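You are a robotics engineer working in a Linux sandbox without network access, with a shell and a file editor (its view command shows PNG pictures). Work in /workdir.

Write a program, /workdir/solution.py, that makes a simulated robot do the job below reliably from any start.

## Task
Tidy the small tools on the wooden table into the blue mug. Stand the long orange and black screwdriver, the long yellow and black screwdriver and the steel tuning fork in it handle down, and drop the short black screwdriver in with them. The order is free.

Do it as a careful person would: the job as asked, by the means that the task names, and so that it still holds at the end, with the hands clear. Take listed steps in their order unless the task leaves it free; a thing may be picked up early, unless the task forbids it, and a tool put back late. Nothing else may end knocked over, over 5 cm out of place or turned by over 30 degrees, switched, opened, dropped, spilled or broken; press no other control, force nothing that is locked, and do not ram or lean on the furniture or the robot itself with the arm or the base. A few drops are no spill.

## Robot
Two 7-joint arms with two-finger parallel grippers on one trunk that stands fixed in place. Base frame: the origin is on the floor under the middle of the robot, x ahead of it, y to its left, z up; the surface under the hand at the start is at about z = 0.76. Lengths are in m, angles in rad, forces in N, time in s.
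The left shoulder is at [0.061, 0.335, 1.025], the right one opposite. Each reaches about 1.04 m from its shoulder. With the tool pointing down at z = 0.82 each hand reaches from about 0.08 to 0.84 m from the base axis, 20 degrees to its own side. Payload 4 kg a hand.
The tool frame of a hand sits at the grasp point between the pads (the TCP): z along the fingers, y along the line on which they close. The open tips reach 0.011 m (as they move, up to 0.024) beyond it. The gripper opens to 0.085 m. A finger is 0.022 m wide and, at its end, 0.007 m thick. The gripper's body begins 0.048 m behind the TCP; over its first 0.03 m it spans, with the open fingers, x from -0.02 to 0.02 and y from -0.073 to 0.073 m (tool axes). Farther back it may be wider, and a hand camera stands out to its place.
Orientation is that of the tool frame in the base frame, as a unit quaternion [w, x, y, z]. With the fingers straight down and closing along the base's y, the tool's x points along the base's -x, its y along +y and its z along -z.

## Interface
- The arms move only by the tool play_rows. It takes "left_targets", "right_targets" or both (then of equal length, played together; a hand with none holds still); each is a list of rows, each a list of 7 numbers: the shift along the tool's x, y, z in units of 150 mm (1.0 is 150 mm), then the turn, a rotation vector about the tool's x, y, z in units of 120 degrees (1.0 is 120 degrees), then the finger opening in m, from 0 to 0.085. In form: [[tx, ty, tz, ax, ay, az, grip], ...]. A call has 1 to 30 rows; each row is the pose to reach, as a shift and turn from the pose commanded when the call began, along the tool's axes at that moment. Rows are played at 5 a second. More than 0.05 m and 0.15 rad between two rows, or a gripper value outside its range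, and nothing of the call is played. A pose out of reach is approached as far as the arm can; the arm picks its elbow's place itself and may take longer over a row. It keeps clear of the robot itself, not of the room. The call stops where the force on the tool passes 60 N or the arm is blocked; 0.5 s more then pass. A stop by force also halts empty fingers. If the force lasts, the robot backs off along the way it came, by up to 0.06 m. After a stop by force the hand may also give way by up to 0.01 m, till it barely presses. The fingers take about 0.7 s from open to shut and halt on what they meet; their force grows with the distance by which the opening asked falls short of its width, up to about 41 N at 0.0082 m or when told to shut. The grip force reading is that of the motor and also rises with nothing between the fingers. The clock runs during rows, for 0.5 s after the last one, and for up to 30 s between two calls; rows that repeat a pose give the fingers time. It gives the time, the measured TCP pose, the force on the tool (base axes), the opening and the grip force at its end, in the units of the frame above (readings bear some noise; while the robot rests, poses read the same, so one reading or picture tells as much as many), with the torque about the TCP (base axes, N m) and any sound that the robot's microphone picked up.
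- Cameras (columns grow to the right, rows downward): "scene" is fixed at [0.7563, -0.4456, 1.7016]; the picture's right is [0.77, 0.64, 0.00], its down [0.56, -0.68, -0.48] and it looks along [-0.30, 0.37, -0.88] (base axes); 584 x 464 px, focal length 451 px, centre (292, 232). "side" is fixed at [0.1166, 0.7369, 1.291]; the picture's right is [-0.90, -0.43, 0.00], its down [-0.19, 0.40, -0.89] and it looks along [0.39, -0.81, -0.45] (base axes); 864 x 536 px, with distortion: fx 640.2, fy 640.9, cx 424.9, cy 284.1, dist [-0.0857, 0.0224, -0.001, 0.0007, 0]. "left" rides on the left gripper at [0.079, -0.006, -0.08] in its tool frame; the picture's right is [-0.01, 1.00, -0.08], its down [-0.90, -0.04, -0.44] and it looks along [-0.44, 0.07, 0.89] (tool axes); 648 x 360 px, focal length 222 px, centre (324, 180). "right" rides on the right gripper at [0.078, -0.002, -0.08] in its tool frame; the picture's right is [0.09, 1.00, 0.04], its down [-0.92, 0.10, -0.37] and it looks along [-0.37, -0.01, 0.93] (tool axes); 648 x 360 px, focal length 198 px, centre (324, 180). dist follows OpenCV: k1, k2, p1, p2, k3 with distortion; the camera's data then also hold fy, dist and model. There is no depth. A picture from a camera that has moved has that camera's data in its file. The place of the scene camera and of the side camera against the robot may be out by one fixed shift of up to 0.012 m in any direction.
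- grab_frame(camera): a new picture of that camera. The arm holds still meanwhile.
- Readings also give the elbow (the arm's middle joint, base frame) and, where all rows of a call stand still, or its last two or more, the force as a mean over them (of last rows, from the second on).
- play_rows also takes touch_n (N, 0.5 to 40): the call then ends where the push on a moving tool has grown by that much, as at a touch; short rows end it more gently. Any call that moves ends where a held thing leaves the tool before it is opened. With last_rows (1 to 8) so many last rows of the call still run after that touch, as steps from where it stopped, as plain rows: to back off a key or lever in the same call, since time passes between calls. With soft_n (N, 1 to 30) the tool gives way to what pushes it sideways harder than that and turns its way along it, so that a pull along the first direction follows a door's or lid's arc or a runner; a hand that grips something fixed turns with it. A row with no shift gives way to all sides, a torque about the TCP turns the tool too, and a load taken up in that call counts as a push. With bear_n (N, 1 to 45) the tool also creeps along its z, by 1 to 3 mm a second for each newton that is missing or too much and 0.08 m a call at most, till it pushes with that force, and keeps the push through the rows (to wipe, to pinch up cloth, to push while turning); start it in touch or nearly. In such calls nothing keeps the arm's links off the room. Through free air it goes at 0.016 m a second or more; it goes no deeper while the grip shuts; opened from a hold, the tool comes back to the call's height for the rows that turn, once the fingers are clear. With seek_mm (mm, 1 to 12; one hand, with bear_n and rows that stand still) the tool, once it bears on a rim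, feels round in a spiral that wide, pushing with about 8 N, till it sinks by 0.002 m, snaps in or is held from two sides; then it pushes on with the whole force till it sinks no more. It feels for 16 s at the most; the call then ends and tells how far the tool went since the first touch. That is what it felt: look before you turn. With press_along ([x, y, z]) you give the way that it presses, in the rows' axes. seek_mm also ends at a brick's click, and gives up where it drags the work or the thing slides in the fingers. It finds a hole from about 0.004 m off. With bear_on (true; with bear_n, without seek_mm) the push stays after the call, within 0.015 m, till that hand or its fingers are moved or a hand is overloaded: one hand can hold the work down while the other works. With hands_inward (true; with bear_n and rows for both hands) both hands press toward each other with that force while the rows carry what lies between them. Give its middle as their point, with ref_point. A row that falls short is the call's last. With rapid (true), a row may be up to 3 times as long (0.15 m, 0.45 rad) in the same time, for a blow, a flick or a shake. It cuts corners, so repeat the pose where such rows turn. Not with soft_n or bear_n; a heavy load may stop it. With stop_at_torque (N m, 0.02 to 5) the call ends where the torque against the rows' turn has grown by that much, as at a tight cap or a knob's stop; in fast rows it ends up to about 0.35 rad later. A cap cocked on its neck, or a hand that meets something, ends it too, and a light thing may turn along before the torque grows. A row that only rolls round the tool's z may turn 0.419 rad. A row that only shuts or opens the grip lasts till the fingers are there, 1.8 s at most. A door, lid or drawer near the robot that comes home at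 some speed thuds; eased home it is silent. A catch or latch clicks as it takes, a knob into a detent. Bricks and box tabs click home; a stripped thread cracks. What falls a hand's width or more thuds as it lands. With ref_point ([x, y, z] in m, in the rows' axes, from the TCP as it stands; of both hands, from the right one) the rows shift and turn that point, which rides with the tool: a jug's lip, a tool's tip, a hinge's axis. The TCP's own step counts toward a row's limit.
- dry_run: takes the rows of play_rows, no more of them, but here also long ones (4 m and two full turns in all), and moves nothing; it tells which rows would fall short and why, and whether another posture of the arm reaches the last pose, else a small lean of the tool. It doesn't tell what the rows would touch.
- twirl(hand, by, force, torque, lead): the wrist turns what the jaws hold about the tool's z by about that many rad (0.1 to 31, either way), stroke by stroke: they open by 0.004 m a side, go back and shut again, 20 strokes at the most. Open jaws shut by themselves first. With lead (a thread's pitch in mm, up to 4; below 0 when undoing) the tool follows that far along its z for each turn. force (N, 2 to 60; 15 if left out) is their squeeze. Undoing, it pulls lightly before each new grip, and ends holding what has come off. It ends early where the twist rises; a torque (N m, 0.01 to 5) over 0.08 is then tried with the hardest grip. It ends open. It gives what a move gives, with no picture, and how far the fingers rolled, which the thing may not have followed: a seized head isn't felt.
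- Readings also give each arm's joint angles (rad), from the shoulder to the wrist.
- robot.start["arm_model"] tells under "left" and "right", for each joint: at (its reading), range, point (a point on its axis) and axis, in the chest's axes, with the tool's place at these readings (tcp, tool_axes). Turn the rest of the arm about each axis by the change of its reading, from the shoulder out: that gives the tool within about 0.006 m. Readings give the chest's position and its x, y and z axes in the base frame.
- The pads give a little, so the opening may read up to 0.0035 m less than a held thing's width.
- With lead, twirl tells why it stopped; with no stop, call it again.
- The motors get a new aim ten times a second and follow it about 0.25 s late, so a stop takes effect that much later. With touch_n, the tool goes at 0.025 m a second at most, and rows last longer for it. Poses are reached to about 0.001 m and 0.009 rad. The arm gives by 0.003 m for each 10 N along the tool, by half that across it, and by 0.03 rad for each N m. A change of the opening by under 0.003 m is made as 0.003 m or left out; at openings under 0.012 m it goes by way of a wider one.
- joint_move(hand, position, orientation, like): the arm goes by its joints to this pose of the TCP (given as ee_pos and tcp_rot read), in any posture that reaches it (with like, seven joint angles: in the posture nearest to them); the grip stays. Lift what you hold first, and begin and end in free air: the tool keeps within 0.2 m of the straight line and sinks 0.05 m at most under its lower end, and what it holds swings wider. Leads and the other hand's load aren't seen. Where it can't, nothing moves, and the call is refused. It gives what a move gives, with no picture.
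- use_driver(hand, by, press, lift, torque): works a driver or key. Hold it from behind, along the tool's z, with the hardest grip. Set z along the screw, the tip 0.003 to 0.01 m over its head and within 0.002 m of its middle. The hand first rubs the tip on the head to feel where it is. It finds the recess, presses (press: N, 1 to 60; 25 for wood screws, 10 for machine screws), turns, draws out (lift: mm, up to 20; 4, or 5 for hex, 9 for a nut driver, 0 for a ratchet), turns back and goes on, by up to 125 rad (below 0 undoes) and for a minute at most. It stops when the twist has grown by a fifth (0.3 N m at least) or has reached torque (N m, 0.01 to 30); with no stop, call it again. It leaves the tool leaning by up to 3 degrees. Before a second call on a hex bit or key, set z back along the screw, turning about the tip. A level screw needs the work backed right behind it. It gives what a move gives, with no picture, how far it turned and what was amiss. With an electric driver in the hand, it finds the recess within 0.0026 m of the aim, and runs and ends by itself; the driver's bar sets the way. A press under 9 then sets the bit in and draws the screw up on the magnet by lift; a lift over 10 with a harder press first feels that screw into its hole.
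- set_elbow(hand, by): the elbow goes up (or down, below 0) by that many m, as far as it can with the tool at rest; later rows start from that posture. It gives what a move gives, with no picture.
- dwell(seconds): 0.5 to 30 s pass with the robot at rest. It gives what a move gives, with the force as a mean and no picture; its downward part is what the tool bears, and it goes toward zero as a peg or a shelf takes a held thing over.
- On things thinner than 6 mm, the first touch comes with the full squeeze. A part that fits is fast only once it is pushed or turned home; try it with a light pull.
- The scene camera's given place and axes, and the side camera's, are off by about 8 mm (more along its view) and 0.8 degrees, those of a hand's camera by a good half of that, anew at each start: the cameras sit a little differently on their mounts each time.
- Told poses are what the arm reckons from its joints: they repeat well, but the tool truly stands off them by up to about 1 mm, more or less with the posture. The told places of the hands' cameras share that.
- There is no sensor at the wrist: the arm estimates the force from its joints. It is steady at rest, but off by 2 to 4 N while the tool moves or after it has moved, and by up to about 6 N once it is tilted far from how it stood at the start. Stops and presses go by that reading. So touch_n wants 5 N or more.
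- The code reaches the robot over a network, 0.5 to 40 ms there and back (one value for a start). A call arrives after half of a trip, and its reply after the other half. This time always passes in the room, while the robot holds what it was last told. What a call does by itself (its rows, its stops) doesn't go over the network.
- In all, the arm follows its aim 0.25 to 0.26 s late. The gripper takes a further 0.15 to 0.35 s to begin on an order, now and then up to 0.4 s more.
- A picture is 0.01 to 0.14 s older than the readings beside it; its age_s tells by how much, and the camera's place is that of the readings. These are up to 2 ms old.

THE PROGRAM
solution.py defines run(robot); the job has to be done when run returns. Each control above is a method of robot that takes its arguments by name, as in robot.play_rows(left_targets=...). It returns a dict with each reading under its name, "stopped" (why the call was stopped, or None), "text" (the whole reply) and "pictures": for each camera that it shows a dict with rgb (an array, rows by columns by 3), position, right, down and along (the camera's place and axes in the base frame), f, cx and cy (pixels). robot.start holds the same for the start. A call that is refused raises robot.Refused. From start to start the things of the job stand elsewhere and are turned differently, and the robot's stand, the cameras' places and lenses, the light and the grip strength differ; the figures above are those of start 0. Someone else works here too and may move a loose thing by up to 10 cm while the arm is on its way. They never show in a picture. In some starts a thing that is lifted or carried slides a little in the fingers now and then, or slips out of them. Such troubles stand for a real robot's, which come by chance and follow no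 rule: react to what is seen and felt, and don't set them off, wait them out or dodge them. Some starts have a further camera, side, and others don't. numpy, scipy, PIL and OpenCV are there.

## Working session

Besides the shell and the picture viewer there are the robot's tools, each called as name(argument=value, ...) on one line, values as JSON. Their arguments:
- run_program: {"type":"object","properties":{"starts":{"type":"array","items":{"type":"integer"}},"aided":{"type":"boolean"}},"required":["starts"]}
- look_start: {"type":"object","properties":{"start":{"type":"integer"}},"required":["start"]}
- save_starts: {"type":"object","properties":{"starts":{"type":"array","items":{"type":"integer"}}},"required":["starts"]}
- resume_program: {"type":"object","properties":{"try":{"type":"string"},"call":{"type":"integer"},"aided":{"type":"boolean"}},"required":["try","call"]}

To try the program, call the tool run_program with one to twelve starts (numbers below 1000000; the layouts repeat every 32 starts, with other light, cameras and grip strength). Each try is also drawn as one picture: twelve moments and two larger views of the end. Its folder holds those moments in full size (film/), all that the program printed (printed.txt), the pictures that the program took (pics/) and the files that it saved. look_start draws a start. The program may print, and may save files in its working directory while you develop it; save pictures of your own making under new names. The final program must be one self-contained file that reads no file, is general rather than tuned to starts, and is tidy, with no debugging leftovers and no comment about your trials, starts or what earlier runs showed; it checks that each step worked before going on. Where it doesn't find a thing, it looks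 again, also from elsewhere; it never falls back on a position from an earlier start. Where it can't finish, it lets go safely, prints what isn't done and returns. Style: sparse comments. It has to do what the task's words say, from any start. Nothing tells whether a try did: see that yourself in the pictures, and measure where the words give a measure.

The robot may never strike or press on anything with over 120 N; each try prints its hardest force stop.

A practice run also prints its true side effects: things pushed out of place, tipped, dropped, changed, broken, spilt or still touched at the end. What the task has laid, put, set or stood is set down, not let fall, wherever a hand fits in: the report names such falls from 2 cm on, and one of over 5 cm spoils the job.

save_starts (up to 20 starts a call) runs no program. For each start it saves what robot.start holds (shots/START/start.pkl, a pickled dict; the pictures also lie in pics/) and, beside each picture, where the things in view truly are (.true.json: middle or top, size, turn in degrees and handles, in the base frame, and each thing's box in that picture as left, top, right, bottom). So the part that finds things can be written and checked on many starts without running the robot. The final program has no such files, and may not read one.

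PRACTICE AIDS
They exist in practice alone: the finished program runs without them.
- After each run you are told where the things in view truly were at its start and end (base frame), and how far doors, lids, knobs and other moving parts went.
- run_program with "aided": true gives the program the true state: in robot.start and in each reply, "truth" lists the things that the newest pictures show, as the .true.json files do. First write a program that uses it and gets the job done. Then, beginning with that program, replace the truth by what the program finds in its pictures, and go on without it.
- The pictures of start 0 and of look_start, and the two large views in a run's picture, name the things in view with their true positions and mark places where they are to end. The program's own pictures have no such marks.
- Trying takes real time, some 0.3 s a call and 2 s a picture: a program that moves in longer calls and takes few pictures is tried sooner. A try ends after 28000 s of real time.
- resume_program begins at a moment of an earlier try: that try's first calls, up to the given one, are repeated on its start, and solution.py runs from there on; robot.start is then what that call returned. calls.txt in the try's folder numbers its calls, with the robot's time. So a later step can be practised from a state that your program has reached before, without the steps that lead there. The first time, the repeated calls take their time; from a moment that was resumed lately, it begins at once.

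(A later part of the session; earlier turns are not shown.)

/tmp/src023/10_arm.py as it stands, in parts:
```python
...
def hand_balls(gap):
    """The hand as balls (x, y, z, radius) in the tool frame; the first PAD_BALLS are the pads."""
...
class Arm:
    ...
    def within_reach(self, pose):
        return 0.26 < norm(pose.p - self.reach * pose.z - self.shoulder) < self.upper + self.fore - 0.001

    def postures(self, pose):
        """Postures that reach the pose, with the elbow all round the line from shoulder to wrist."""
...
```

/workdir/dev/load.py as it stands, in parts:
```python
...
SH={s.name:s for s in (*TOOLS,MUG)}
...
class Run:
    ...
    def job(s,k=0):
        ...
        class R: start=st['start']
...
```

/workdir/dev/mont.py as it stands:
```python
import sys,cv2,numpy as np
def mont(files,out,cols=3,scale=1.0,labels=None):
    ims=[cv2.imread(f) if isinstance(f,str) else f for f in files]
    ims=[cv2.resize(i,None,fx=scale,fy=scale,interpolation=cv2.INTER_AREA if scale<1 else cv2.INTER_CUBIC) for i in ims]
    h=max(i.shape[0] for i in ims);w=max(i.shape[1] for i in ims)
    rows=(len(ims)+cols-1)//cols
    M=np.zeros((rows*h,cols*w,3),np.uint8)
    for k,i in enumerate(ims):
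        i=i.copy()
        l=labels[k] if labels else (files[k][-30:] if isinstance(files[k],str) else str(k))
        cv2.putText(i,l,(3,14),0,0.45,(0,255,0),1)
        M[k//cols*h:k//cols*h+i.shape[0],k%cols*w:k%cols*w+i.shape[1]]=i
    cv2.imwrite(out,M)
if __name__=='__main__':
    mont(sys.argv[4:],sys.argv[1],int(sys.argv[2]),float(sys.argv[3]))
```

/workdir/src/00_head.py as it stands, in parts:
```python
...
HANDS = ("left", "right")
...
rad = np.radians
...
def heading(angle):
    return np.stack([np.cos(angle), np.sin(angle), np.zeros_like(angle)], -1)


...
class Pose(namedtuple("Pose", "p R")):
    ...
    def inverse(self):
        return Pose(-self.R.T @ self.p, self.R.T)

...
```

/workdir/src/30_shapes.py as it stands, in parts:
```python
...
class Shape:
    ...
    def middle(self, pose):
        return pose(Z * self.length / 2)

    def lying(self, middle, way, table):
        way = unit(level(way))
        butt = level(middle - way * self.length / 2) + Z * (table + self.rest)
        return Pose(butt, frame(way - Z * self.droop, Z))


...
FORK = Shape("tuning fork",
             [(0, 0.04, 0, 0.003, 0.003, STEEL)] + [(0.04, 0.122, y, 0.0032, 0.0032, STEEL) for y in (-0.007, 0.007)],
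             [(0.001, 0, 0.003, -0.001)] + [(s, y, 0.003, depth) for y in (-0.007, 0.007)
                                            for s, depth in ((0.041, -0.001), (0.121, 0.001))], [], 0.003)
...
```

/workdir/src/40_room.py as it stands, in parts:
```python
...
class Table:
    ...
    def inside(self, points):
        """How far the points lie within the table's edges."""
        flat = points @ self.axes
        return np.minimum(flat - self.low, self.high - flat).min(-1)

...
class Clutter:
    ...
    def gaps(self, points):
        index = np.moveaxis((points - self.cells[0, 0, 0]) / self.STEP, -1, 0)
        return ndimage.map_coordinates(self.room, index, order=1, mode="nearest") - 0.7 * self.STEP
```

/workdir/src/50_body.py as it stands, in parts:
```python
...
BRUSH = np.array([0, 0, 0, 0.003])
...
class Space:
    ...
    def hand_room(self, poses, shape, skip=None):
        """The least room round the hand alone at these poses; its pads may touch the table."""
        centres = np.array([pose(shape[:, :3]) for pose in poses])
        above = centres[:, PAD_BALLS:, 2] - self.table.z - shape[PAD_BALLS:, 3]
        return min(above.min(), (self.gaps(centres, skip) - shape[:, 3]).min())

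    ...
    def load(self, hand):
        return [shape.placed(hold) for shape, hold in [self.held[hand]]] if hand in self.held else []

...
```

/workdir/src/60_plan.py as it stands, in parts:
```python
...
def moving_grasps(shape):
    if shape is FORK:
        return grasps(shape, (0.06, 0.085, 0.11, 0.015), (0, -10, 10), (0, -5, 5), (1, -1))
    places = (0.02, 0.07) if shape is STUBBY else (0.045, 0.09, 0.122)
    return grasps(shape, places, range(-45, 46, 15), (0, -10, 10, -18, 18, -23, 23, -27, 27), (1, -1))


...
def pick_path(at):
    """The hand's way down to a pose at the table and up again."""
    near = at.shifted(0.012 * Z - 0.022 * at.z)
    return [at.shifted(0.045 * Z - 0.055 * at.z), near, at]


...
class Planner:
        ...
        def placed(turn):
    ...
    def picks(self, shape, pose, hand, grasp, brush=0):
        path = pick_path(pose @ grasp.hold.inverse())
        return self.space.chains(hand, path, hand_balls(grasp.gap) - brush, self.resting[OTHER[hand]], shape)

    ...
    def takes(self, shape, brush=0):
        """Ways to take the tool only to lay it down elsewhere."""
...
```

```bash
cd /workdir && head -40 runs/027_start30/log.txt | cut -c1-220; ls runs/026_start30 runs/026_start30/pics | head -80 | tr '\n' ' '; diff <(cut -d' ' -f1,4 runs/026_start30/calls.txt|head -70) <(cut -d' ' -f1,4 runs/027_start30/calls.txt|head -70) | head
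```

```text
[16 15s]   candidates orange screwdriver [(0.71, 1.2, 0.32, True, -0.0)]
[16 15s]   candidates yellow screwdriver [(0.77, 1.0, 0.17, True, -0.0)]
[16 15s]   candidates short screwdriver [(0.89, 2.6, 0.47, True, 0.0), (0.44, 2.5, 0.25, True, 0.0), (0.87, 2.6, 0.17, True, 0.01), (0.43, 2.5, 0.17, True, 0.01)]
[16 15s]   candidates tuning fork [(0.65, 2.0, 0.81, True, -0.0), (0.43, 2.1, 0.4, True, 0.0), (0.65, 2.0, 0.37, True, -0.0)]
[16 15s] ways [216.8038  65.7009  14.1472  13.6246  11.6555  11.7714  11.2884  11.1557  11.1444  11.2112  14.5966  15.2097  17.5229]
[16 15s] survey: table 0.7634 way 30.0 mug [0.7789 0.0892 0.7634]
[16 15s] PICK tuning fork left 2.07 [-1.  0.  0.]
[23 59s] #1 lying tuning q 0.90 seen 1.00 d [ 0  0 -1] [0 0 0] ERR [-0.1 -0.3  0.4]
[25 61s] #2 lying tuning q 0.81 seen 1.00 d [ 0  4 -1] [0 0 0] ERR [ 3.5 -2.4  0.8]
[28 64s] #3 lying tuning q 0.70 seen 0.82 d [ 0  4 -1] [1 0 0] ERR [ 3.2 -1.   0.7]
[29 66s] width 0.0201 [ 0.0007 -0.0009 -0.0004]
[31 69s] PUT tuning fork
[31 69s]   route 5 [[67, -1, 10], [59, 1, 13], [56, 3, 16], [62, 4, 18], [73, 6, 19]]
[33 73s] STOPPED joint_move stopped (left hand): the held thing left the tool; the commanded pose  [(0.0, 17.7, [0.5727, 0.0477, 0.9681]), (0.0853, 0.1, [0.3004, -0.3697, 1.1546])]
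[33 73s] SOUND heard: thud
[33 73s] SETBACK stopped (left hand): the held thing left the tool; the commanded pose is now the measured one
[33 73s] SETBACK the tuning fork slipped out of the fingers
[36 73s]   candidates tuning fork [(0.48, 0.2, 0.61, True, -0.0), (0.69, 0.3, 0.61, True, 0.0), (0.69, 0.3, 0.36, True, 0.0), (0.5, 0.4, 0.28, True, -0.0), (0.49, 0.2, 0.27, True, -0.0), (0.38, 0.2, 0.24, True, -0.0)]
[36 73s] #4 search tuning q 0.69 seen 0.27 d [0 0 0] [0 0 0] ERR [1.  1.3 0.8]
[41 82s]   candidates tuning fork [(0.79, 0.9, 1.44, True, -0.0), (0.52, 0.9, 0.75, True, 0.0), (0.79, 0.9, 0.69, True, -0.0)]
[41 82s] #5 search tuning q 0.79 seen 0.94 d [0 0 0] [0 0 0] ERR [0.8 1.7 0.4]
[41 82s] PICK tuning fork left 1.76 [-1.  0.  0.]
[46 90s] #6 lying tuning q 0.85 seen 0.99 d [ 0  1 -1] [0 0 0] ERR [0.2 0.4 0.5]
[48 92s] #7 lying tuning q 0.70 seen 1.00 d [0 4 1] [0 0 0] ERR [ 4.  -1.3  0.4]
[51 96s] #8 lying tuning q 0.68 seen 0.82 d [ 0  3 -2] [-1  0  0] ERR [ 2.2 -3.3 -0. ]
[52 98s] width 0.0201 [ 0.0002  0.0003 -0.0005]
[54 100s] PUT tuning fork
[54 100s]   route 5 [[56, 4, 10], [55, -1, 13], [58, -2, 16], [64, 1, 18], [73, 6, 19]]
[64 118s] #9 held tuning q 0.63 seen 1.24 d [-1  0 -4] [0 0 0] ERR [ 0.1  0.6 -4.7]
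[64 118s] #10 mug mug q 0.92 seen 0.49 d [ 0 -1  0] [0 0 0] ERR [-0.2 -0.4  0.6]
[68 120s] #11 held tuning q 0.57 seen 1.18 d [0 0 5] [0 1 0] ERR [ 0.7  1.  -0.2]
[68 120s] #12 mug mug q 0.91 seen 0.39 d [0 0 0] [0 0 0] ERR [-0.1 -0.1  0.7]
[70 128s] down [ 0.0003 -0.0008  0.046 ] [-1.0, 2.9, -0.2] 0.0201
[72 131s] down [-0.0015 -0.0009  0.001 ] [-2.7, 4.3, 3.4] 0.0201
[72 131s]   TRUE mug [0. 0. 0.] 0 | tuni [23  2 68] 82
[79 138s]   TRUE mug [0. 0. 0.] 0 | tuni [25  0 67] 79
[79 138s] #13 mug mug q 0.83 seen 1.17 d [0 0 0] [0 0 0] ERR [-0.1  0.2  0.4]
[79 138s] #14 standing tuning q 0.67 seen 1.14 d [-2  0  2] [-1 -1 -2] ERR [ 0.4  1.2 -0.5] AT [[19, 1, 22], [31, 1, 95]]
[79 138s]   leeway orange screwdriver [3]
[79 138s] PICK orange screwdriver left 0.07 [-1.  0.  0.]
runs/026_start30: calls.txt film film.png pics printed.txt solution.py  runs/026_start30/pics: 000_left.json 000_left.png 000_right.json 000_right.png 000_scene.json 000_scene.png 000_side.json 000_side.png 002_left.json 002_left.png 003_right.json 003_right.png 004_scene.json 004_scene.png 006_left.json 006_left.png 007_right.json 007_right.png 009_left.json 009_left.png 010_right.json 010_right.png 013_left.json 013_left.png 014_right.json 014_right.png 016_left.json 016_left.png 017_right.json 017_right.png 025_left.json 025_left.png 026_scene.json 026_scene.png 028_left.json 028_left.png 032_left.json 032_left.png 035_left.json 035_left.png 036_right.json 036_right.png 037_scene.json 037_scene.png 049_right.json 049_right.png 050_scene.json 050_scene.png 052_right.json 052_right.png 056_right.json 056_right.png 060_left.json 060_left.png 061_right.json 061_right.png 062_scene.json 062_scene.png 074_left.json 074_left.png 075_scene.json 075_scene.png 077_left.json 077_left.png 080_left.json 080_left.png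 095_left.json 095_left.png 096_scene.json 096_scene.png 098_left.json 31,37c31,37
< 31 grab_frame
< 32 grab_frame
< 33 grab_frame
< 34 joint_move
< 35 joint_move
< 36 joint_move
< 37 play_rows
---
> 31 play_rows
```

```bash
cd /workdir && cat > /tmp/v.py <<'EOF'
import cv2,sys,numpy as np
d=sys.argv[1]; ims=[]
for n in sys.argv[2:]:
    im=cv2.imread(f'/workdir/runs/{d}/pics/{n}.png'); im=(255*(im/255.)**.7).astype(np.uint8)
    if 'scene' in n: im=cv2.resize(im[200:420,150:546],(540,300))
    else: im=cv2.resize(im,(540,300))
    cv2.putText(im,n,(4,16),0,.6,(0,255,255),1); ims.append(im)
while len(ims)%3: ims.append(ims[0]*0)
cv2.imwrite('/tmp/m.png',np.vstack([np.hstack(ims[i:i+3]) for i in range(0,len(ims),3)]))
EOF
python3 /tmp/v.py 026_start30 025_left 028_left 032_left 035_left 037_scene 049_right 052_right 056_right 061_right; sed -n 17,26p runs/026_start30/calls.txt
```

```text
17 48.4 s joint_move
18 51.6 s joint_move
19 54.9 s joint_move
20 58.0 s joint_move
21 59.0 s play_rows
22 59.0 s grab_frame
23 59.1 s grab_frame
24 60.8 s play_rows
25 60.9 s grab_frame
26 62.0 s play_rows
```

View /tmp/m.png

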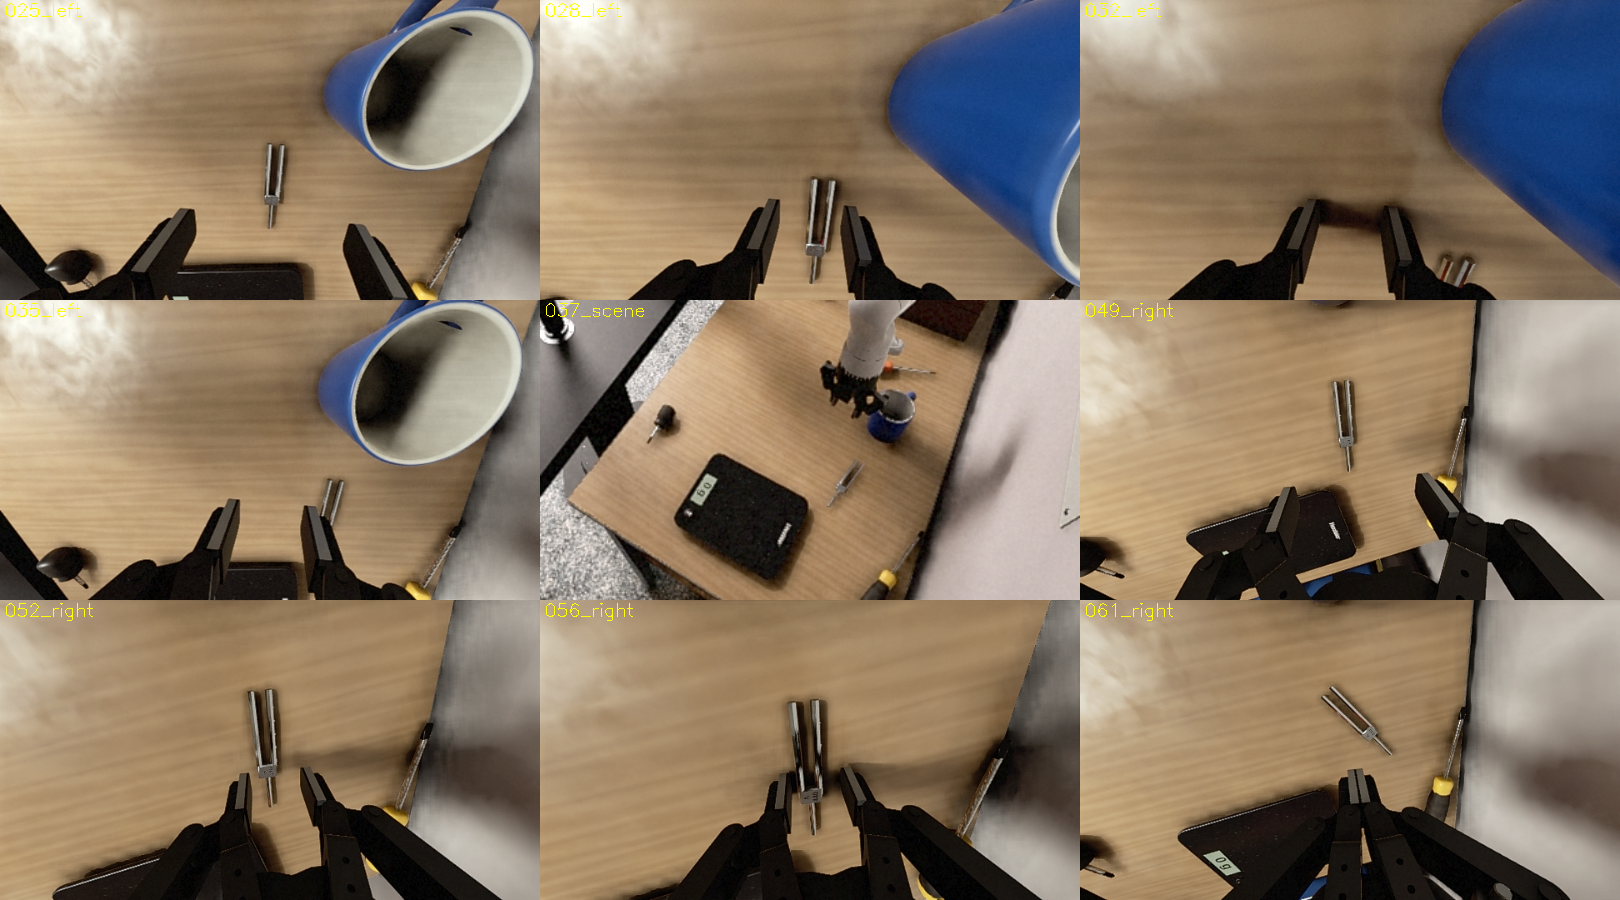

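```bash
cd /workdir && cat src/10_arm.py; cat > /tmp/t.py <<'EOF'
exec(open('/workdir/dev/load.py').read())
r=Run('027_start30'); j=r.job(0); sp=j.space; P=j.planner
print(sp.table.low,sp.table.high,sp.table.axes)
pose=FORK.lying(np.array([0.77,-0.075,0]),heading(rad(117)),sp.table.z); sp.lying[FORK]=pose
print(len(P.takes(FORK)),len(P.takes(FORK,2*BRUSH)))
for hand in HANDS:
    arm=j.body.arms[hand]
    for g in moving_grasps(FORK):
        path=pick_path(pose@g.hold.inverse())
        print(hand,g.hold.inverse().p[2].round(3),path[-1].z,[int(arm.within_reach(p)) for p in path],round(sp.hand_room(path,hand_balls(g.gap),FORK),4),[len(arm.postures(p)) for p in path], len(P.picks(FORK,pose,hand,g)[0])) if abs(g.hold.R[1,0])<.01 else 0
EOF
python3 /tmp/t.py
```

```text
# ---------------------------------------------------------------- the robot's shape


def fingertip(gap):
    """How far the fingertips reach beyond the TCP at this opening."""
    return np.sqrt(0.057 ** 2 - (gap / 2 - 0.0055) ** 2) - 0.033


def hand_balls(gap):
    """The hand as balls (x, y, z, radius) in the tool frame; the first PAD_BALLS are the pads."""
    tip, half = fingertip(gap), gap / 2
    pad = [(x, half + 0.0035, tip - 0.004, 0.004) for x in (-0.007, 0, 0.007)]
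    pad += [(x, half + r - 0.001, tip - back, r) for x in (-0.005, 0.005)
            for back, r in ((0.011, 0.006), (0.02, 0.007), (0.03, 0.008))]
    knuckle = 0.05 + 0.15 * gap
    links = [(x, y, z, r) for x in (-0.007, 0.007) for y, z, r in (
        (half + 0.014, tip - 0.045, 0.011), (half + 0.02, tip - 0.058, 0.013),
        ((half + 0.024 + knuckle) / 2, tip / 2 - 0.065, 0.014), (knuckle, -0.073, 0.014),
        (half / 2 + 0.01, tip / 2 - 0.064, 0.015), (0.034, -0.088, 0.018))]
    both = [(x, s * y, z, r) for part in (pad, links) for s in (1, -1) for x, y, z, r in part]
    body = [(0, 0, -0.1, 0.038), (0, 0, -0.135, 0.042), (0, 0, -0.175, 0.048), (0, 0, -0.22, 0.048),
            (0, 0, -0.265, 0.052), (0, 0, -0.31, 0.062), (0.05, 0, -0.12, 0.016), (0.08, 0, -0.099, 0.026)]
    body += [(-0.036, y, z, 0.024) for y in (-0.012, 0.012) for z in (-0.095, -0.12)]
    body += [(x, y, -0.088, 0.02) for x in (-0.016, 0.016) for y in (-0.012, 0.012)]
    body += [(0.064, y, -0.158, 0.023) for y in (-0.029, 0, 0.029)]
    return np.array(both + body)


PAD_BALLS = 18


def turns(axis, angles):
    cross = np.cross(np.eye(3), axis)
    a = np.asarray(angles, float)[..., None, None]
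    return np.eye(3) + np.sin(a) * cross + (1 - np.cos(a)) * (cross @ cross)


def joint_step(J, miss):
    step = J @ np.linalg.solve(J.transpose(0, 2, 1) @ J + 1e-4 * np.eye(J.shape[2]), miss[..., None])
    return np.clip(step[..., 0], -0.2, 0.2)


class Arm:
    """Kinematics for many postures at once."""

    def __init__(self, model, chest):
        self.low, self.high = np.array(model["range"]).T
        self.axes = unit(np.array(model["axis"]) @ chest.R.T)
        self.points = chest(np.array(model["point"]))
        self.tool = chest @ Pose(np.array(model["tcp"]), rot(rotvec(np.array(model["tool_axes"]).T)))
        p, R, self.points, self.axes = (a[0] for a in self.forward(-np.array([model["at"]])))
        self.tool = Pose(p, R)
        self.shoulder = np.append(self.points[0, :2], self.points[1, 2])
        self.upper, self.fore, self.reach = np.diff([*self.points[1::2, 2], p[2]])

    def forward(self, q):
        R, t = np.eye(3), np.zeros((len(q), 3))
        points, axes = np.empty((2, len(q), 7, 3))
        for j in range(7):
            points[:, j], axes[:, j] = R @ self.points[j] + t, R @ self.axes[j]
            R = R @ turns(self.axes[j], q[:, j])
            t = points[:, j] - R @ self.points[j]
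        return R @ self.tool.p + t, R @ self.tool.R, points, axes

    def pose(self, q):
        p, R = self.forward(q[None])[:2]
        return Pose(p[0], R[0])

    def slack(self, q):
        return np.minimum(q - self.low, self.high - q)

    def within_reach(self, pose):
        return 0.26 < norm(pose.p - self.reach * pose.z - self.shoulder) < self.upper + self.fore - 0.001

    def postures(self, pose):
        """Postures that reach the pose, with the elbow all round the line from shoulder to wrist."""
        span = pose.p - self.reach * pose.z - self.shoulder
        along = (self.upper ** 2 - self.fore ** 2 + span @ span) / (2 * norm(span))
        swing, first, last = np.array(list(itertools.product(rad(range(-100, 101, 20)), (1, -1), (1, -1)))).T
        elbow = (along * Z + np.sqrt(self.upper ** 2 - along ** 2) * heading(swing)) @ frame(span, Z).T
        R, q = np.eye(3), []
        for link, sign in ((elbow, first), (span - elbow, 1), (pose.z, last)):
            d = (unit(link)[..., None, :] @ R)[:, 0]
            q += [np.arctan2(sign * d[:, 1], sign * d[:, 0]), sign * np.arccos(np.clip(d[:, 2], -1, 1))]
            R = R @ turns(Z, q[-2]) @ turns(Y, q[-1])
        q.append(wrap(bearing(pose.R[:, 0] @ R) - bearing(self.tool.R[:, 0])))
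        q = np.transpose(q) * np.sign(self.axes.sum(1))
        q, fine = self.follow(q, pose)
        return q[fine]

    def follow(self, q, pose):
        """The nearest postures that reach the pose, and which of them got there."""
        for _ in range(4):
            p, R, points, axes = self.forward(q)
            miss = np.hstack([pose.p - p, 0.3 * rotvec(pose.R @ R.transpose(0, 2, 1))])
            q = q + joint_step(np.concatenate([np.cross(axes, p[:, None] - points), 0.3 * axes], 2), miss)
        return q, (norm(miss, axis=1) < 0.001) & (self.slack(q).min(1) > 0.1)

    def steer(self, q, point, places):
        """The nearest postures that bring a point of the tool to the places, however the tool is turned."""
        for _ in range(8):
            p, R, points, axes = self.forward(q)
            at = p + R @ point
            q = q + joint_step(np.cross(axes, at[:, None] - points), places - at)
        return q

    def strain(self, q):
        """How awkward each posture is: near a joint's end, or with a low elbow."""
        elbow = self.forward(q)[2][:, 3]
        return 8 * (np.maximum(0, 0.5 - self.slack(q)) ** 2).sum(1) + 3 * np.maximum(0, 1.25 - elbow[:, 2])

    def balls(self, q, hand):
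        """Centres and radii of the hand's balls, followed by the ARM_BALLS of the arm."""
        p, R, points, _ = self.forward(q)
        elbow, wrist = points[:, 3, None], (p - self.reach * R[:, :, 2])[:, None]
        fore = elbow + (wrist - elbow) * np.linspace(0.8, 0, 5)[:, None]
        upper = elbow + (self.shoulder - elbow) * np.linspace(0.17, 1, 6)[:, None]
        centres = np.concatenate([p[:, None] + hand[:, :3] @ R.transpose(0, 2, 1), fore, upper], 1)
        return centres, np.r_[hand[:, 3], [0.055] * 4, 0.07, [0.06] * 5, 0.07]


ARM_BALLS = 11
[ 0.278 -0.329] [0.912 1.317] [[ 0.998  0.057]
 [-0.057  0.998]
 [ 0.     0.   ]]
0 0/workdir/src/10_arm.py:80: RuntimeWarning: invalid value encountered in sqrt
  elbow = (along * Z + np.sqrt(self.upper ** 2 - along ** 2) * heading(swing)) @ frame(span, Z).T
numpy/linalg/_linalg.py:2431: RuntimeWarning: invalid value encountered in det
  r = _umath_linalg.det(a, signature=signature)
Traceback (most recent call last):
  File "/tmp/t.py", line 10, in <module>
    print(hand,g.hold.inverse().p[2].round(3),path[-1].z,[int(arm.within_reach(p)) for p in path],round(sp.hand_room(path,hand_balls(g.gap),FORK),4),[len(arm.postures(p)) for p in path], len(P.picks(FORK,pose,hand,g)[0])) if abs(g.hold.R[1,0])<.01 else 0
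                                                                                                                                                          ~~~~~~~~~~~~^^^
  File "/workdir/src/10_arm.py", line 88, in postures
    q, fine = self.follow(q, pose)
              ~~~~~~~~~~~^^^^^^^^^
  File "/workdir/src/10_arm.py", line 95, in follow
    miss = np.hstack([pose.p - p, 0.3 * rotvec(pose.R @ R.transpose(0, 2, 1))])
                                        ~~~~~~^^^^^^^^^^^^^^^^^^^^^^^^^^^^^^^
  File "/workdir/src/00_head.py", line 59, in rotvec
    return Rotation.from_matrix(matrix).as_rotvec()
           ~~~~~~~~~~~~~~~~~~~~^^^^^^^^
  File "scipy/spatial/transform/_rotation.pyx", line 1159, in scipy.spatial.transform._rotation.Rotation.from_matrix
numpy.linalg.LinAlgError: SVD did not converge
```

```bash
cd /workdir && sed -i 's/\[len(arm.postures(p)) for p in path\]/[round(norm(p.p-arm.reach*p.z-arm.shoulder),3) for p in path],round(arm.upper+arm.fore,3)/' /tmp/t.py && python3 /tmp/t.py | grep -v ^left
```

```text
[ 0.278 -0.329] [0.912 1.317] [[ 0.998  0.057]
 [-0.057  0.998]
 [ 0.     0.   ]]
0 0
right 0.06 [ 0.  0. -1.] [0, 0, 0] 0.0359 [0.774, 0.762, 0.758] 0.735 0
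right 0.06 [ 0.  0. -1.] [0, 0, 0] 0.0359 [0.774, 0.762, 0.758] 0.735 0
right 0.085 [ 0.  0. -1.] [0, 0, 0] 0.0331 [0.771, 0.759, 0.755] 0.735 0
right 0.085 [ 0.  0. -1.] [0, 0, 0] 0.0359 [0.771, 0.759, 0.755] 0.735 0
right 0.11 [ 0.  0. -1.] [0, 0, 0] 0.0267 [0.769, 0.757, 0.753] 0.735 0
right 0.11 [ 0.  0. -1.] [0, 0, 0] 0.0332 [0.769, 0.757, 0.753] 0.735 0
right 0.056 [-0.079  0.155 -0.985] [0, 0, 0] 0.0359 [0.784, 0.772, 0.767] 0.735 0
right 0.064 [ 0.079 -0.155 -0.985] [0, 0, 0] 0.0359 [0.767, 0.756, 0.752] 0.735 0
right 0.064 [ 0.079 -0.155 -0.985] [0, 0, 0] 0.03 [0.767, 0.756, 0.752] 0.735 0
right 0.056 [-0.079  0.155 -0.985] [0, 0, 0] 0.0359 [0.784, 0.772, 0.767] 0.735 0
right 0.081 [-0.079  0.155 -0.985] [0, 0, 0] 0.0359 [0.779, 0.767, 0.762] 0.735 0
right 0.089 [ 0.079 -0.155 -0.985] [0, 0, 0] 0.0339 [0.767, 0.755, 0.751] 0.735 0
right 0.089 [ 0.079 -0.155 -0.985] [0, 0, 0] 0.0216 [0.767, 0.755, 0.751] 0.735 0
right 0.081 [-0.079  0.155 -0.985] [0, 0, 0] 0.0359 [0.779, 0.767, 0.762] 0.735 0
right 0.106 [-0.079  0.155 -0.985] [0, 0, 0] 0.0359 [0.775, 0.763, 0.759] 0.735 0
right 0.114 [ 0.079 -0.155 -0.985] [0, 0, 0] 0.0205 [0.767, 0.755, 0.751] 0.735 0
right 0.114 [ 0.079 -0.155 -0.985] [0, 0, 0] 0.02 [0.767, 0.755, 0.751] 0.735 0
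right 0.106 [-0.079  0.155 -0.985] [0, 0, 0] 0.0359 [0.775, 0.763, 0.759] 0.735 0
right 0.015 [ 0.  0. -1.] [0, 0, 0] 0.0347 [0.781, 0.769, 0.765] 0.735 0
right 0.015 [ 0.  0. -1.] [0, 0, 0] 0.0347 [0.781, 0.769, 0.765] 0.735 0
right 0.011 [-0.079  0.155 -0.985] [0, 0, 0] 0.0198 [0.795, 0.782, 0.777] 0.735 0
right 0.019 [ 0.079 -0.155 -0.985] [0, 0, 0] 0.0347 [0.77, 0.759, 0.756] 0.735 0
right 0.019 [ 0.079 -0.155 -0.985] [0, 0, 0] 0.0347 [0.77, 0.759, 0.756] 0.735 0
right 0.011 [-0.079  0.155 -0.985] [0, 0, 0] 0.0153 [0.795, 0.782, 0.777] 0.735 0
```

```bash
cd /workdir && cat dev/t_cover.py; sed -n 1,95p src/30_shapes.py; nproc
```

```text
exec(open('/workdir/dev/load.py').read())
rng=np.random.default_rng(1); ims=[]
for name in sys.argv[1:]:
    r=Run(name); j=r.job(0); sp=j.space; P=j.planner; C=Counter(); v=r.view('000_scene'); im=cv2.resize(v.rgb[...,::-1],None,fx=1,fy=1).copy()
    for s in ORDER:
        p0=sp.lying[s]; n=0
        while n<8:
            m=s.middle(p0); m=m+(sp.mug-m)*rng.uniform(0,.6)+rng.normal(size=3)*.05; p=s.lying(m,heading(rng.uniform(0,7)),sp.table.z); b=s.placed(p)
            g=(sp.gaps(b[:,:3],s)-b[:,3]).min()
            if not -0.002<g<.015 or sp.table.inside(m)<.02: continue
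            n+=1; sp.lying[s]=p
            k=next((k for k,br in enumerate((0,2*BRUSH)) if any(len(P.picks(s,p,h,gr,br)[0]) for gr in moving_grasps(s) for h in HANDS)),2); C[s.name[:2],k]+=1
            if k==2:
                for u,bb in zip(v.project(b[:,:3]),b): cv2.circle(im,tuple(int(x) for x in u),max(1,int(bb[3]*400)),(0,255,0),1)
        del sp.lying[s]
    print(name,sorted(C.items()),flush=True); ims.append(im[60:420,60:520])
grid(ims,3)
# ---------------------------------------------------------------- the things


class Shape:
    """A thing in its own frame: the origin at its butt, z along it; lying on the table, x is up.

    rods: (from, to, y, radius from, radius to, kind); ends: (middle, y, radius, signed depth);
    rings: (place, radius, half the visible arc in degrees); rest, droop: how its axis lies on a table.
    """

    def __init__(self, name, rods, ends, rings, rest=0.0, droop=0.0):
        self.name, self.ends, self.rings, self.rest, self.droop = name, ends, rings, rest, droop
        self.length = max(rod[1] for rod in rods)
        stations = []
        for part, (start, stop, y, first, last, kind) in enumerate(rods):
            count = int(np.ceil((stop - start) / 0.007))
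            stations += [(0, y, start + (stop - start) * t, first + (last - first) * t, kind, part)
                         for t in (np.arange(count) + 0.5) / count]
        stations = np.array(stations)
        self.balls, (self.kinds, self.parts) = stations[:, :4], stations[:, 4:].T.astype(int)

    def outline(self, eye):
        """Points and normals of the edges seen from the eye, and the spots of the surface that face it."""
        facing = unit(level(eye))
        across = np.cross(Z, facing)
        middles, radii = self.balls[:, :3], self.balls[:, 3:]
        points = [middles + radii * across, middles - radii * across]
        normals = [np.tile(across, (2 * len(radii), 1))]
        for place, y, radius, depth in self.ends:
            onward = np.sign(depth) * unit(np.cross(eye - place * Z, across))
            ways = heading(rad(np.linspace(-55, 55, 8 if radius > 0.005 else 3)))[:, :2] @ [onward, across]
            points.append([0, y, place] + ways * [radius, radius, abs(depth)])
            normals.append(unit(ways / [radius, radius, abs(depth)]))
        for place, radius, arc in self.rings:
            ways = heading(rad(np.linspace(-arc, arc, 2 + int(radius * arc * 7))))[:, :2] @ [facing, across]
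            points.append(place * Z + radius * ways)
            normals.append(unit(np.cross(np.cross(Z, ways), eye - points[-1])))
        return np.vstack(points), np.vstack(normals), middles + radii * facing

    def placed(self, pose):
        return np.c_[pose(self.balls[:, :3]), self.balls[:, 3]]

    def middle(self, pose):
        return pose(Z * self.length / 2)

    def lying(self, middle, way, table):
        way = unit(level(way))
        butt = level(middle - way * self.length / 2) + Z * (table + self.rest)
        return Pose(butt, frame(way - Z * self.droop, Z))


def long_driver(name, colour, length):
    rods = [(0.008, 0.017, 0, 0.0158, 0.0168, colour), (0.017, 0.055, 0, 0.0167, 0.0162, BLACK),
            (0.055, 0.08, 0, 0.0162, 0.013, BLACK), (0.08, 0.1, 0, 0.0133, 0.014, colour),
            (0.106, length, 0, 0.0028, 0.0028, STEEL)]
    ends = [(0.012, 0, 0.0165, -0.012), (0.097, 0, 0.014, 0.008), (length - 0.004, 0, 0.003, 0.004)]
    return Shape(name, rods, ends, [(0.017, 0.0165, 55), (0.08, 0.013, 55)], 0.0172, 0.054)


MUG_RADIUS, MUG_BORE, MUG_HEIGHT, MUG_FLOOR = 0.039, 0.0345, 0.095, 0.006
MUG = Shape("mug", [(0.006, 0.091, 0, MUG_RADIUS - 0.0025, MUG_RADIUS - 0.0005, BLUE)], [],
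            [(0.002, MUG_RADIUS - 0.003, 70), (MUG_HEIGHT - 0.0005, MUG_RADIUS - 0.0005, 176)])
ORANGE_DRIVER = long_driver("orange screwdriver", ORANGE, 0.205)
YELLOW_DRIVER = long_driver("yellow screwdriver", YELLOW, 0.215)
STUBBY = Shape("short screwdriver",
               [(0.007, 0.028, 0, 0.0175, 0.017, BLACK), (0.028, 0.049, 0, 0.0163, 0.0122, BLACK),
                (0.053, 0.094, 0, 0.0028, 0.0028, STEEL)],
               [(0.009, 0, 0.018, -0.009), (0.048, 0, 0.0135, 0.004), (0.09, 0, 0.003, 0.004)], [], 0.0183, 0.105)
FORK = Shape("tuning fork",
             [(0, 0.04, 0, 0.003, 0.003, STEEL)] + [(0.04, 0.122, y, 0.0032, 0.0032, STEEL) for y in (-0.007, 0.007)],
             [(0.001, 0, 0.003, -0.001)] + [(s, y, 0.003, depth) for y in (-0.007, 0.007)
                                            for s, depth in ((0.041, -0.001), (0.121, 0.001))], [], 0.003)
LONG = (ORANGE_DRIVER, YELLOW_DRIVER)
TOOLS = (*LONG, STUBBY, FORK)

Fit = namedtuple("Fit", "pose quality seen")


def behind_mug(eye, points, mug):
    """Whether the mug's wall stands between the eye and each point."""
    start, way = points - mug, eye - points
    a, b = dot(level(way), way), dot(level(start), way)
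    room = b * b - a * (dot(level(start), start) - MUG_RADIUS ** 2)
    t = (-b + np.sqrt(np.maximum(room, 0)) * np.array([[-1], [1]])) / a
    return (room > 0) & ((t > 0) & (t < 1) & (start[:, 2] + t * way[:, 2] < MUG_HEIGHT + 0.003)).any(0)


def screen(mug, balls):
    """A test of which points the mug or the balls hide from an eye."""
    def hidden(eye, points):
        rays, centres = unit(points - eye), balls[:, :3] - eye
        along = rays @ centres.T
        hit = (dot(centres, centres) - along ** 2 < balls[:, 3] ** 2) & (along < norm(points - eye, axis=1)[:, None])
        return hit.any(1) | (mug is not None and behind_mug(eye, points, mug))
    return hidden
2
```

```bash
cd /workdir && cat > dev/t_reach.py <<'EOF'
exec(open('/workdir/dev/load.py').read())
r=Run(sys.argv[1]); j=r.job(0); sp=j.space; P=j.planner; sp.lying={}
print(sp.mug,sp.table.low,sp.table.high)
for s in [SH[k] for k in SH if k[:2] in sys.argv[2:]]:
    G=moving_grasps(s)+(rakes(s) if 'rakes' in globals() else []); print(s.name,len(G))
    for x in np.arange(0.92,0.2,-.04):
        row=''
        for y in np.arange(.4,-.41,-.05):
            n=m=0
            for a in range(0,360,45):
                p=s.lying(np.array([x,y,0]),heading(rad(a+22*(a>=180))),sp.table.z); b=s.placed(p)
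                if (sp.gaps(b[:,:3],s)-b[:,3]).min()<0 or sp.table.inside(s.middle(p))<.01: continue
                m+=1; n+=not any(len(P.picks(s,p,h,g)[0]) for g in G for h in HANDS)
            row+=' ' if not m else '.' if not n else str(n)
        print('%.2f'%x,row,flush=True)
EOF
(timeout 560 python3 dev/t_reach.py 024_start32 tu or > /tmp/a.txt 2>&1 & timeout 560 python3 dev/t_reach.py 024_start32 sh ye > /tmp/b.txt 2>&1; wait); ls runs | grep ^024 | tr '\n' ' '; paste /tmp/a.txt /tmp/b.txt
```

```text
024_start10 024_start12 024_start17 024_start18 024_start32 024_start33 024_start34 024_start35 024_start38 024_start41 024_start45 024_start8 [0.563 0.094 0.759] [ 0.332 -0.37 ] [0.968 1.181]	[0.563 0.094 0.759] [ 0.332 -0.37 ] [0.968 1.181]
orange screwdriver 182	yellow screwdriver 182
0.92     ..22211......	0.92     ..22111......
0.88   1..............	0.88    1.............
0.84   1..............	0.84   1..............
0.80   2..............	0.80   1..............
0.76   ...............	0.76   ...............
0.72  ............... 	0.72  1.............. 
0.68 1............    	0.68 1............    
0.64   ...........    	0.64   ...........    
0.60   .... ......    	0.60   .... ......    
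0.56   ....  ....     	0.56   ....  ....     
0.52  ..... .....     	0.52  ..... .....     
0.48 1............    	0.48 1............    
0.44 .............    	0.44 .............    
0.40 ................ 	0.40 ................ 
0.36   .............. 	0.36   .............. 
0.32                  	0.32                  
0.28                  	0.28                  
0.24                  	0.24                  
tuning fork 40	short screwdriver 148
0.92   287655543333222	0.92   3...12221......
0.88   388888888886667	0.88   3..............
0.84   464457876444334	0.84   3..............
0.80   52.2343432.....	0.80   2..............
0.76   3.....1........	0.76   ...............
0.72  4.............. 	0.72   .............. 
0.68 23...........    	0.68 3............    
0.64   1....1.....    	0.64   ...........    
0.60   1..1 1.....    	0.60   .... ......    
0.56   1..1  ....1    	0.56   ....  .....    
0.52  31... .....1    	0.52   .... ......    
0.48 22...........    	0.48 1............    
0.44 .............    	0.44 .............    
0.40 ................ 	0.40 ................ 
0.36   .............. 	0.36   .............. 
0.32                  	0.32                  
0.28                  	0.28                  
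0.24                  	0.24                  
```

```bash
cd /workdir && cat src/00_head.py | sed -n 1,100p; cat dev/x_prop.py
```

```text
"""Stands two long screwdrivers and a tuning fork in the blue mug and adds the short screwdriver."""
import itertools
from collections import Counter, namedtuple
from contextlib import suppress

import cv2
import numpy as np
from scipy import ndimage
from scipy.spatial.distance import cdist
from scipy.spatial.transform import Rotation

HANDS = ("left", "right")
OTHER = {"left": "right", "right": "left"}
SIDE = {"left": 1, "right": -1}
X, Y, Z = np.eye(3)
OPEN = 0.085
RNG = np.random.default_rng(0)
norm = np.linalg.norm
rad = np.radians


class Setback(Exception):
    """A step did not work."""


def unit(v):
    return v / (norm(v, axis=-1, keepdims=True) + 1e-12)


def dot(a, b):
    return (a * b).sum(-1)


def wrap(angle):
    return (angle + np.pi) % (2 * np.pi) - np.pi


def heading(angle):
    return np.stack([np.cos(angle), np.sin(angle), np.zeros_like(angle)], -1)


def bearing(v):
    return np.arctan2(v[..., 1], v[..., 0])


def level(v):
    return v * [1, 1, 0]


def batches(points):
    return np.array_split(points.reshape(-1, 3), 1 + points.size // 30000)


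def rot(vector):
    return Rotation.from_rotvec(vector).as_matrix()


def rotvec(matrix):
    return Rotation.from_matrix(matrix).as_rotvec()


def frame(z, x):
    """Axes with the given z, and x as near to the given x as can be."""
    z = unit(z)
    x = unit(x - z * dot(x, z)[..., None])
    return np.stack([x, np.cross(z, x), z], -1)


class Pose(namedtuple("Pose", "p R")):
    def __matmul__(self, other):
        return Pose(self.p + self.R @ other.p, self.R @ other.R)

    def __call__(self, points):
        return self.p + points @ self.R.T

    def inverse(self):
        return Pose(-self.R.T @ self.p, self.R.T)

    def shifted(self, by):
        return Pose(self.p + by, self.R)

    def turned(self, by, about):
        return Pose(about + rot(by) @ (self.p - about), rot(by) @ self.R)

    def steps_to(self, other, shift, turn):
        way, swing = other.p - self.p, rotvec(self.R.T @ other.R)
        n = max(1, int(np.ceil(max(norm(way) / shift, norm(swing) / turn))))
        return [Pose(self.p + way * k / n, self.R @ rot(swing * k / n)) for k in range(1, n + 1)]

    @property
    def z(self):
        return self.R[:, 2]


STILL = Pose(np.zeros(3), np.eye(3))

_work = Job.work
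def work(self):
    sp, P, body = self.space, self.planner, self.body
    def misplace(shape, poses):
        for _ in range(4):
            try:
                for h in list(sp.held): self.check_hold(h)
                if shape not in sp.lying and not sp.held: self.scout.seek(shape)
                opt, pose = next((o, p) for o in P.takes(shape) for p in poses if len(P.picks(shape, p, o.hand, o.grasp, BRUSH)[0]))
                self.pick(shape, opt); hand, grasp = opt.hand, opt.grasp
                q, _, c = P.picks(shape, pose, hand, grasp, BRUSH); sp.travel(hand, q, c)
                above, near, at = pick_path(pose @ grasp.hold.inverse())
                body.move(hand, near); body.feel(hand, at); body.grip(hand, grasp.gap); del sp.held[hand]; body.move(hand, near, above, step=.012); body.grip(hand, OPEN)
                self.scout.last_seen[shape] = shape.middle(pose); note('MISPLACED', shape.name); return
            except (Setback, StopIteration, KeyError) as e: note('x', repr(e))
    c = sp.clutter; base = c.cells[:, :, 0][c.flat]
    o = sp.lying[ORANGE_DRIVER]; k = int(sp.mug[0] * 1e4) % 2
    misplace(FORK, [FORK.lying(o(Z * (.15, .12)[k]) + s * o.R[:, 1] * .035, t * o.R[:, 1], sp.table.z + .018) for s in (1, -1) for t in (1, -1)])
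    e = base[norm(base - [.6, -.05, .76], axis=1).argmin()]; out = unit(level(e - base[norm(base - e, axis=1) < .05].mean(0)))
    self.steps.update({s: 99 for s in (YELLOW_DRIVER, STUBBY)}); _work(self); self.steps[YELLOW_DRIVER] = 0
    misplace(YELLOW_DRIVER, [YELLOW_DRIVER.lying(e + .06 * out, -out, sp.table.z + .02)])
    _work(self); self.steps[STUBBY] = 0
    misplace(STUBBY, [STUBBY.lying(e + .016 * out, s * np.cross(Z, out), sp.table.z + .02) for s in (1, -1)])
    _work(self)
Job.work = work
```

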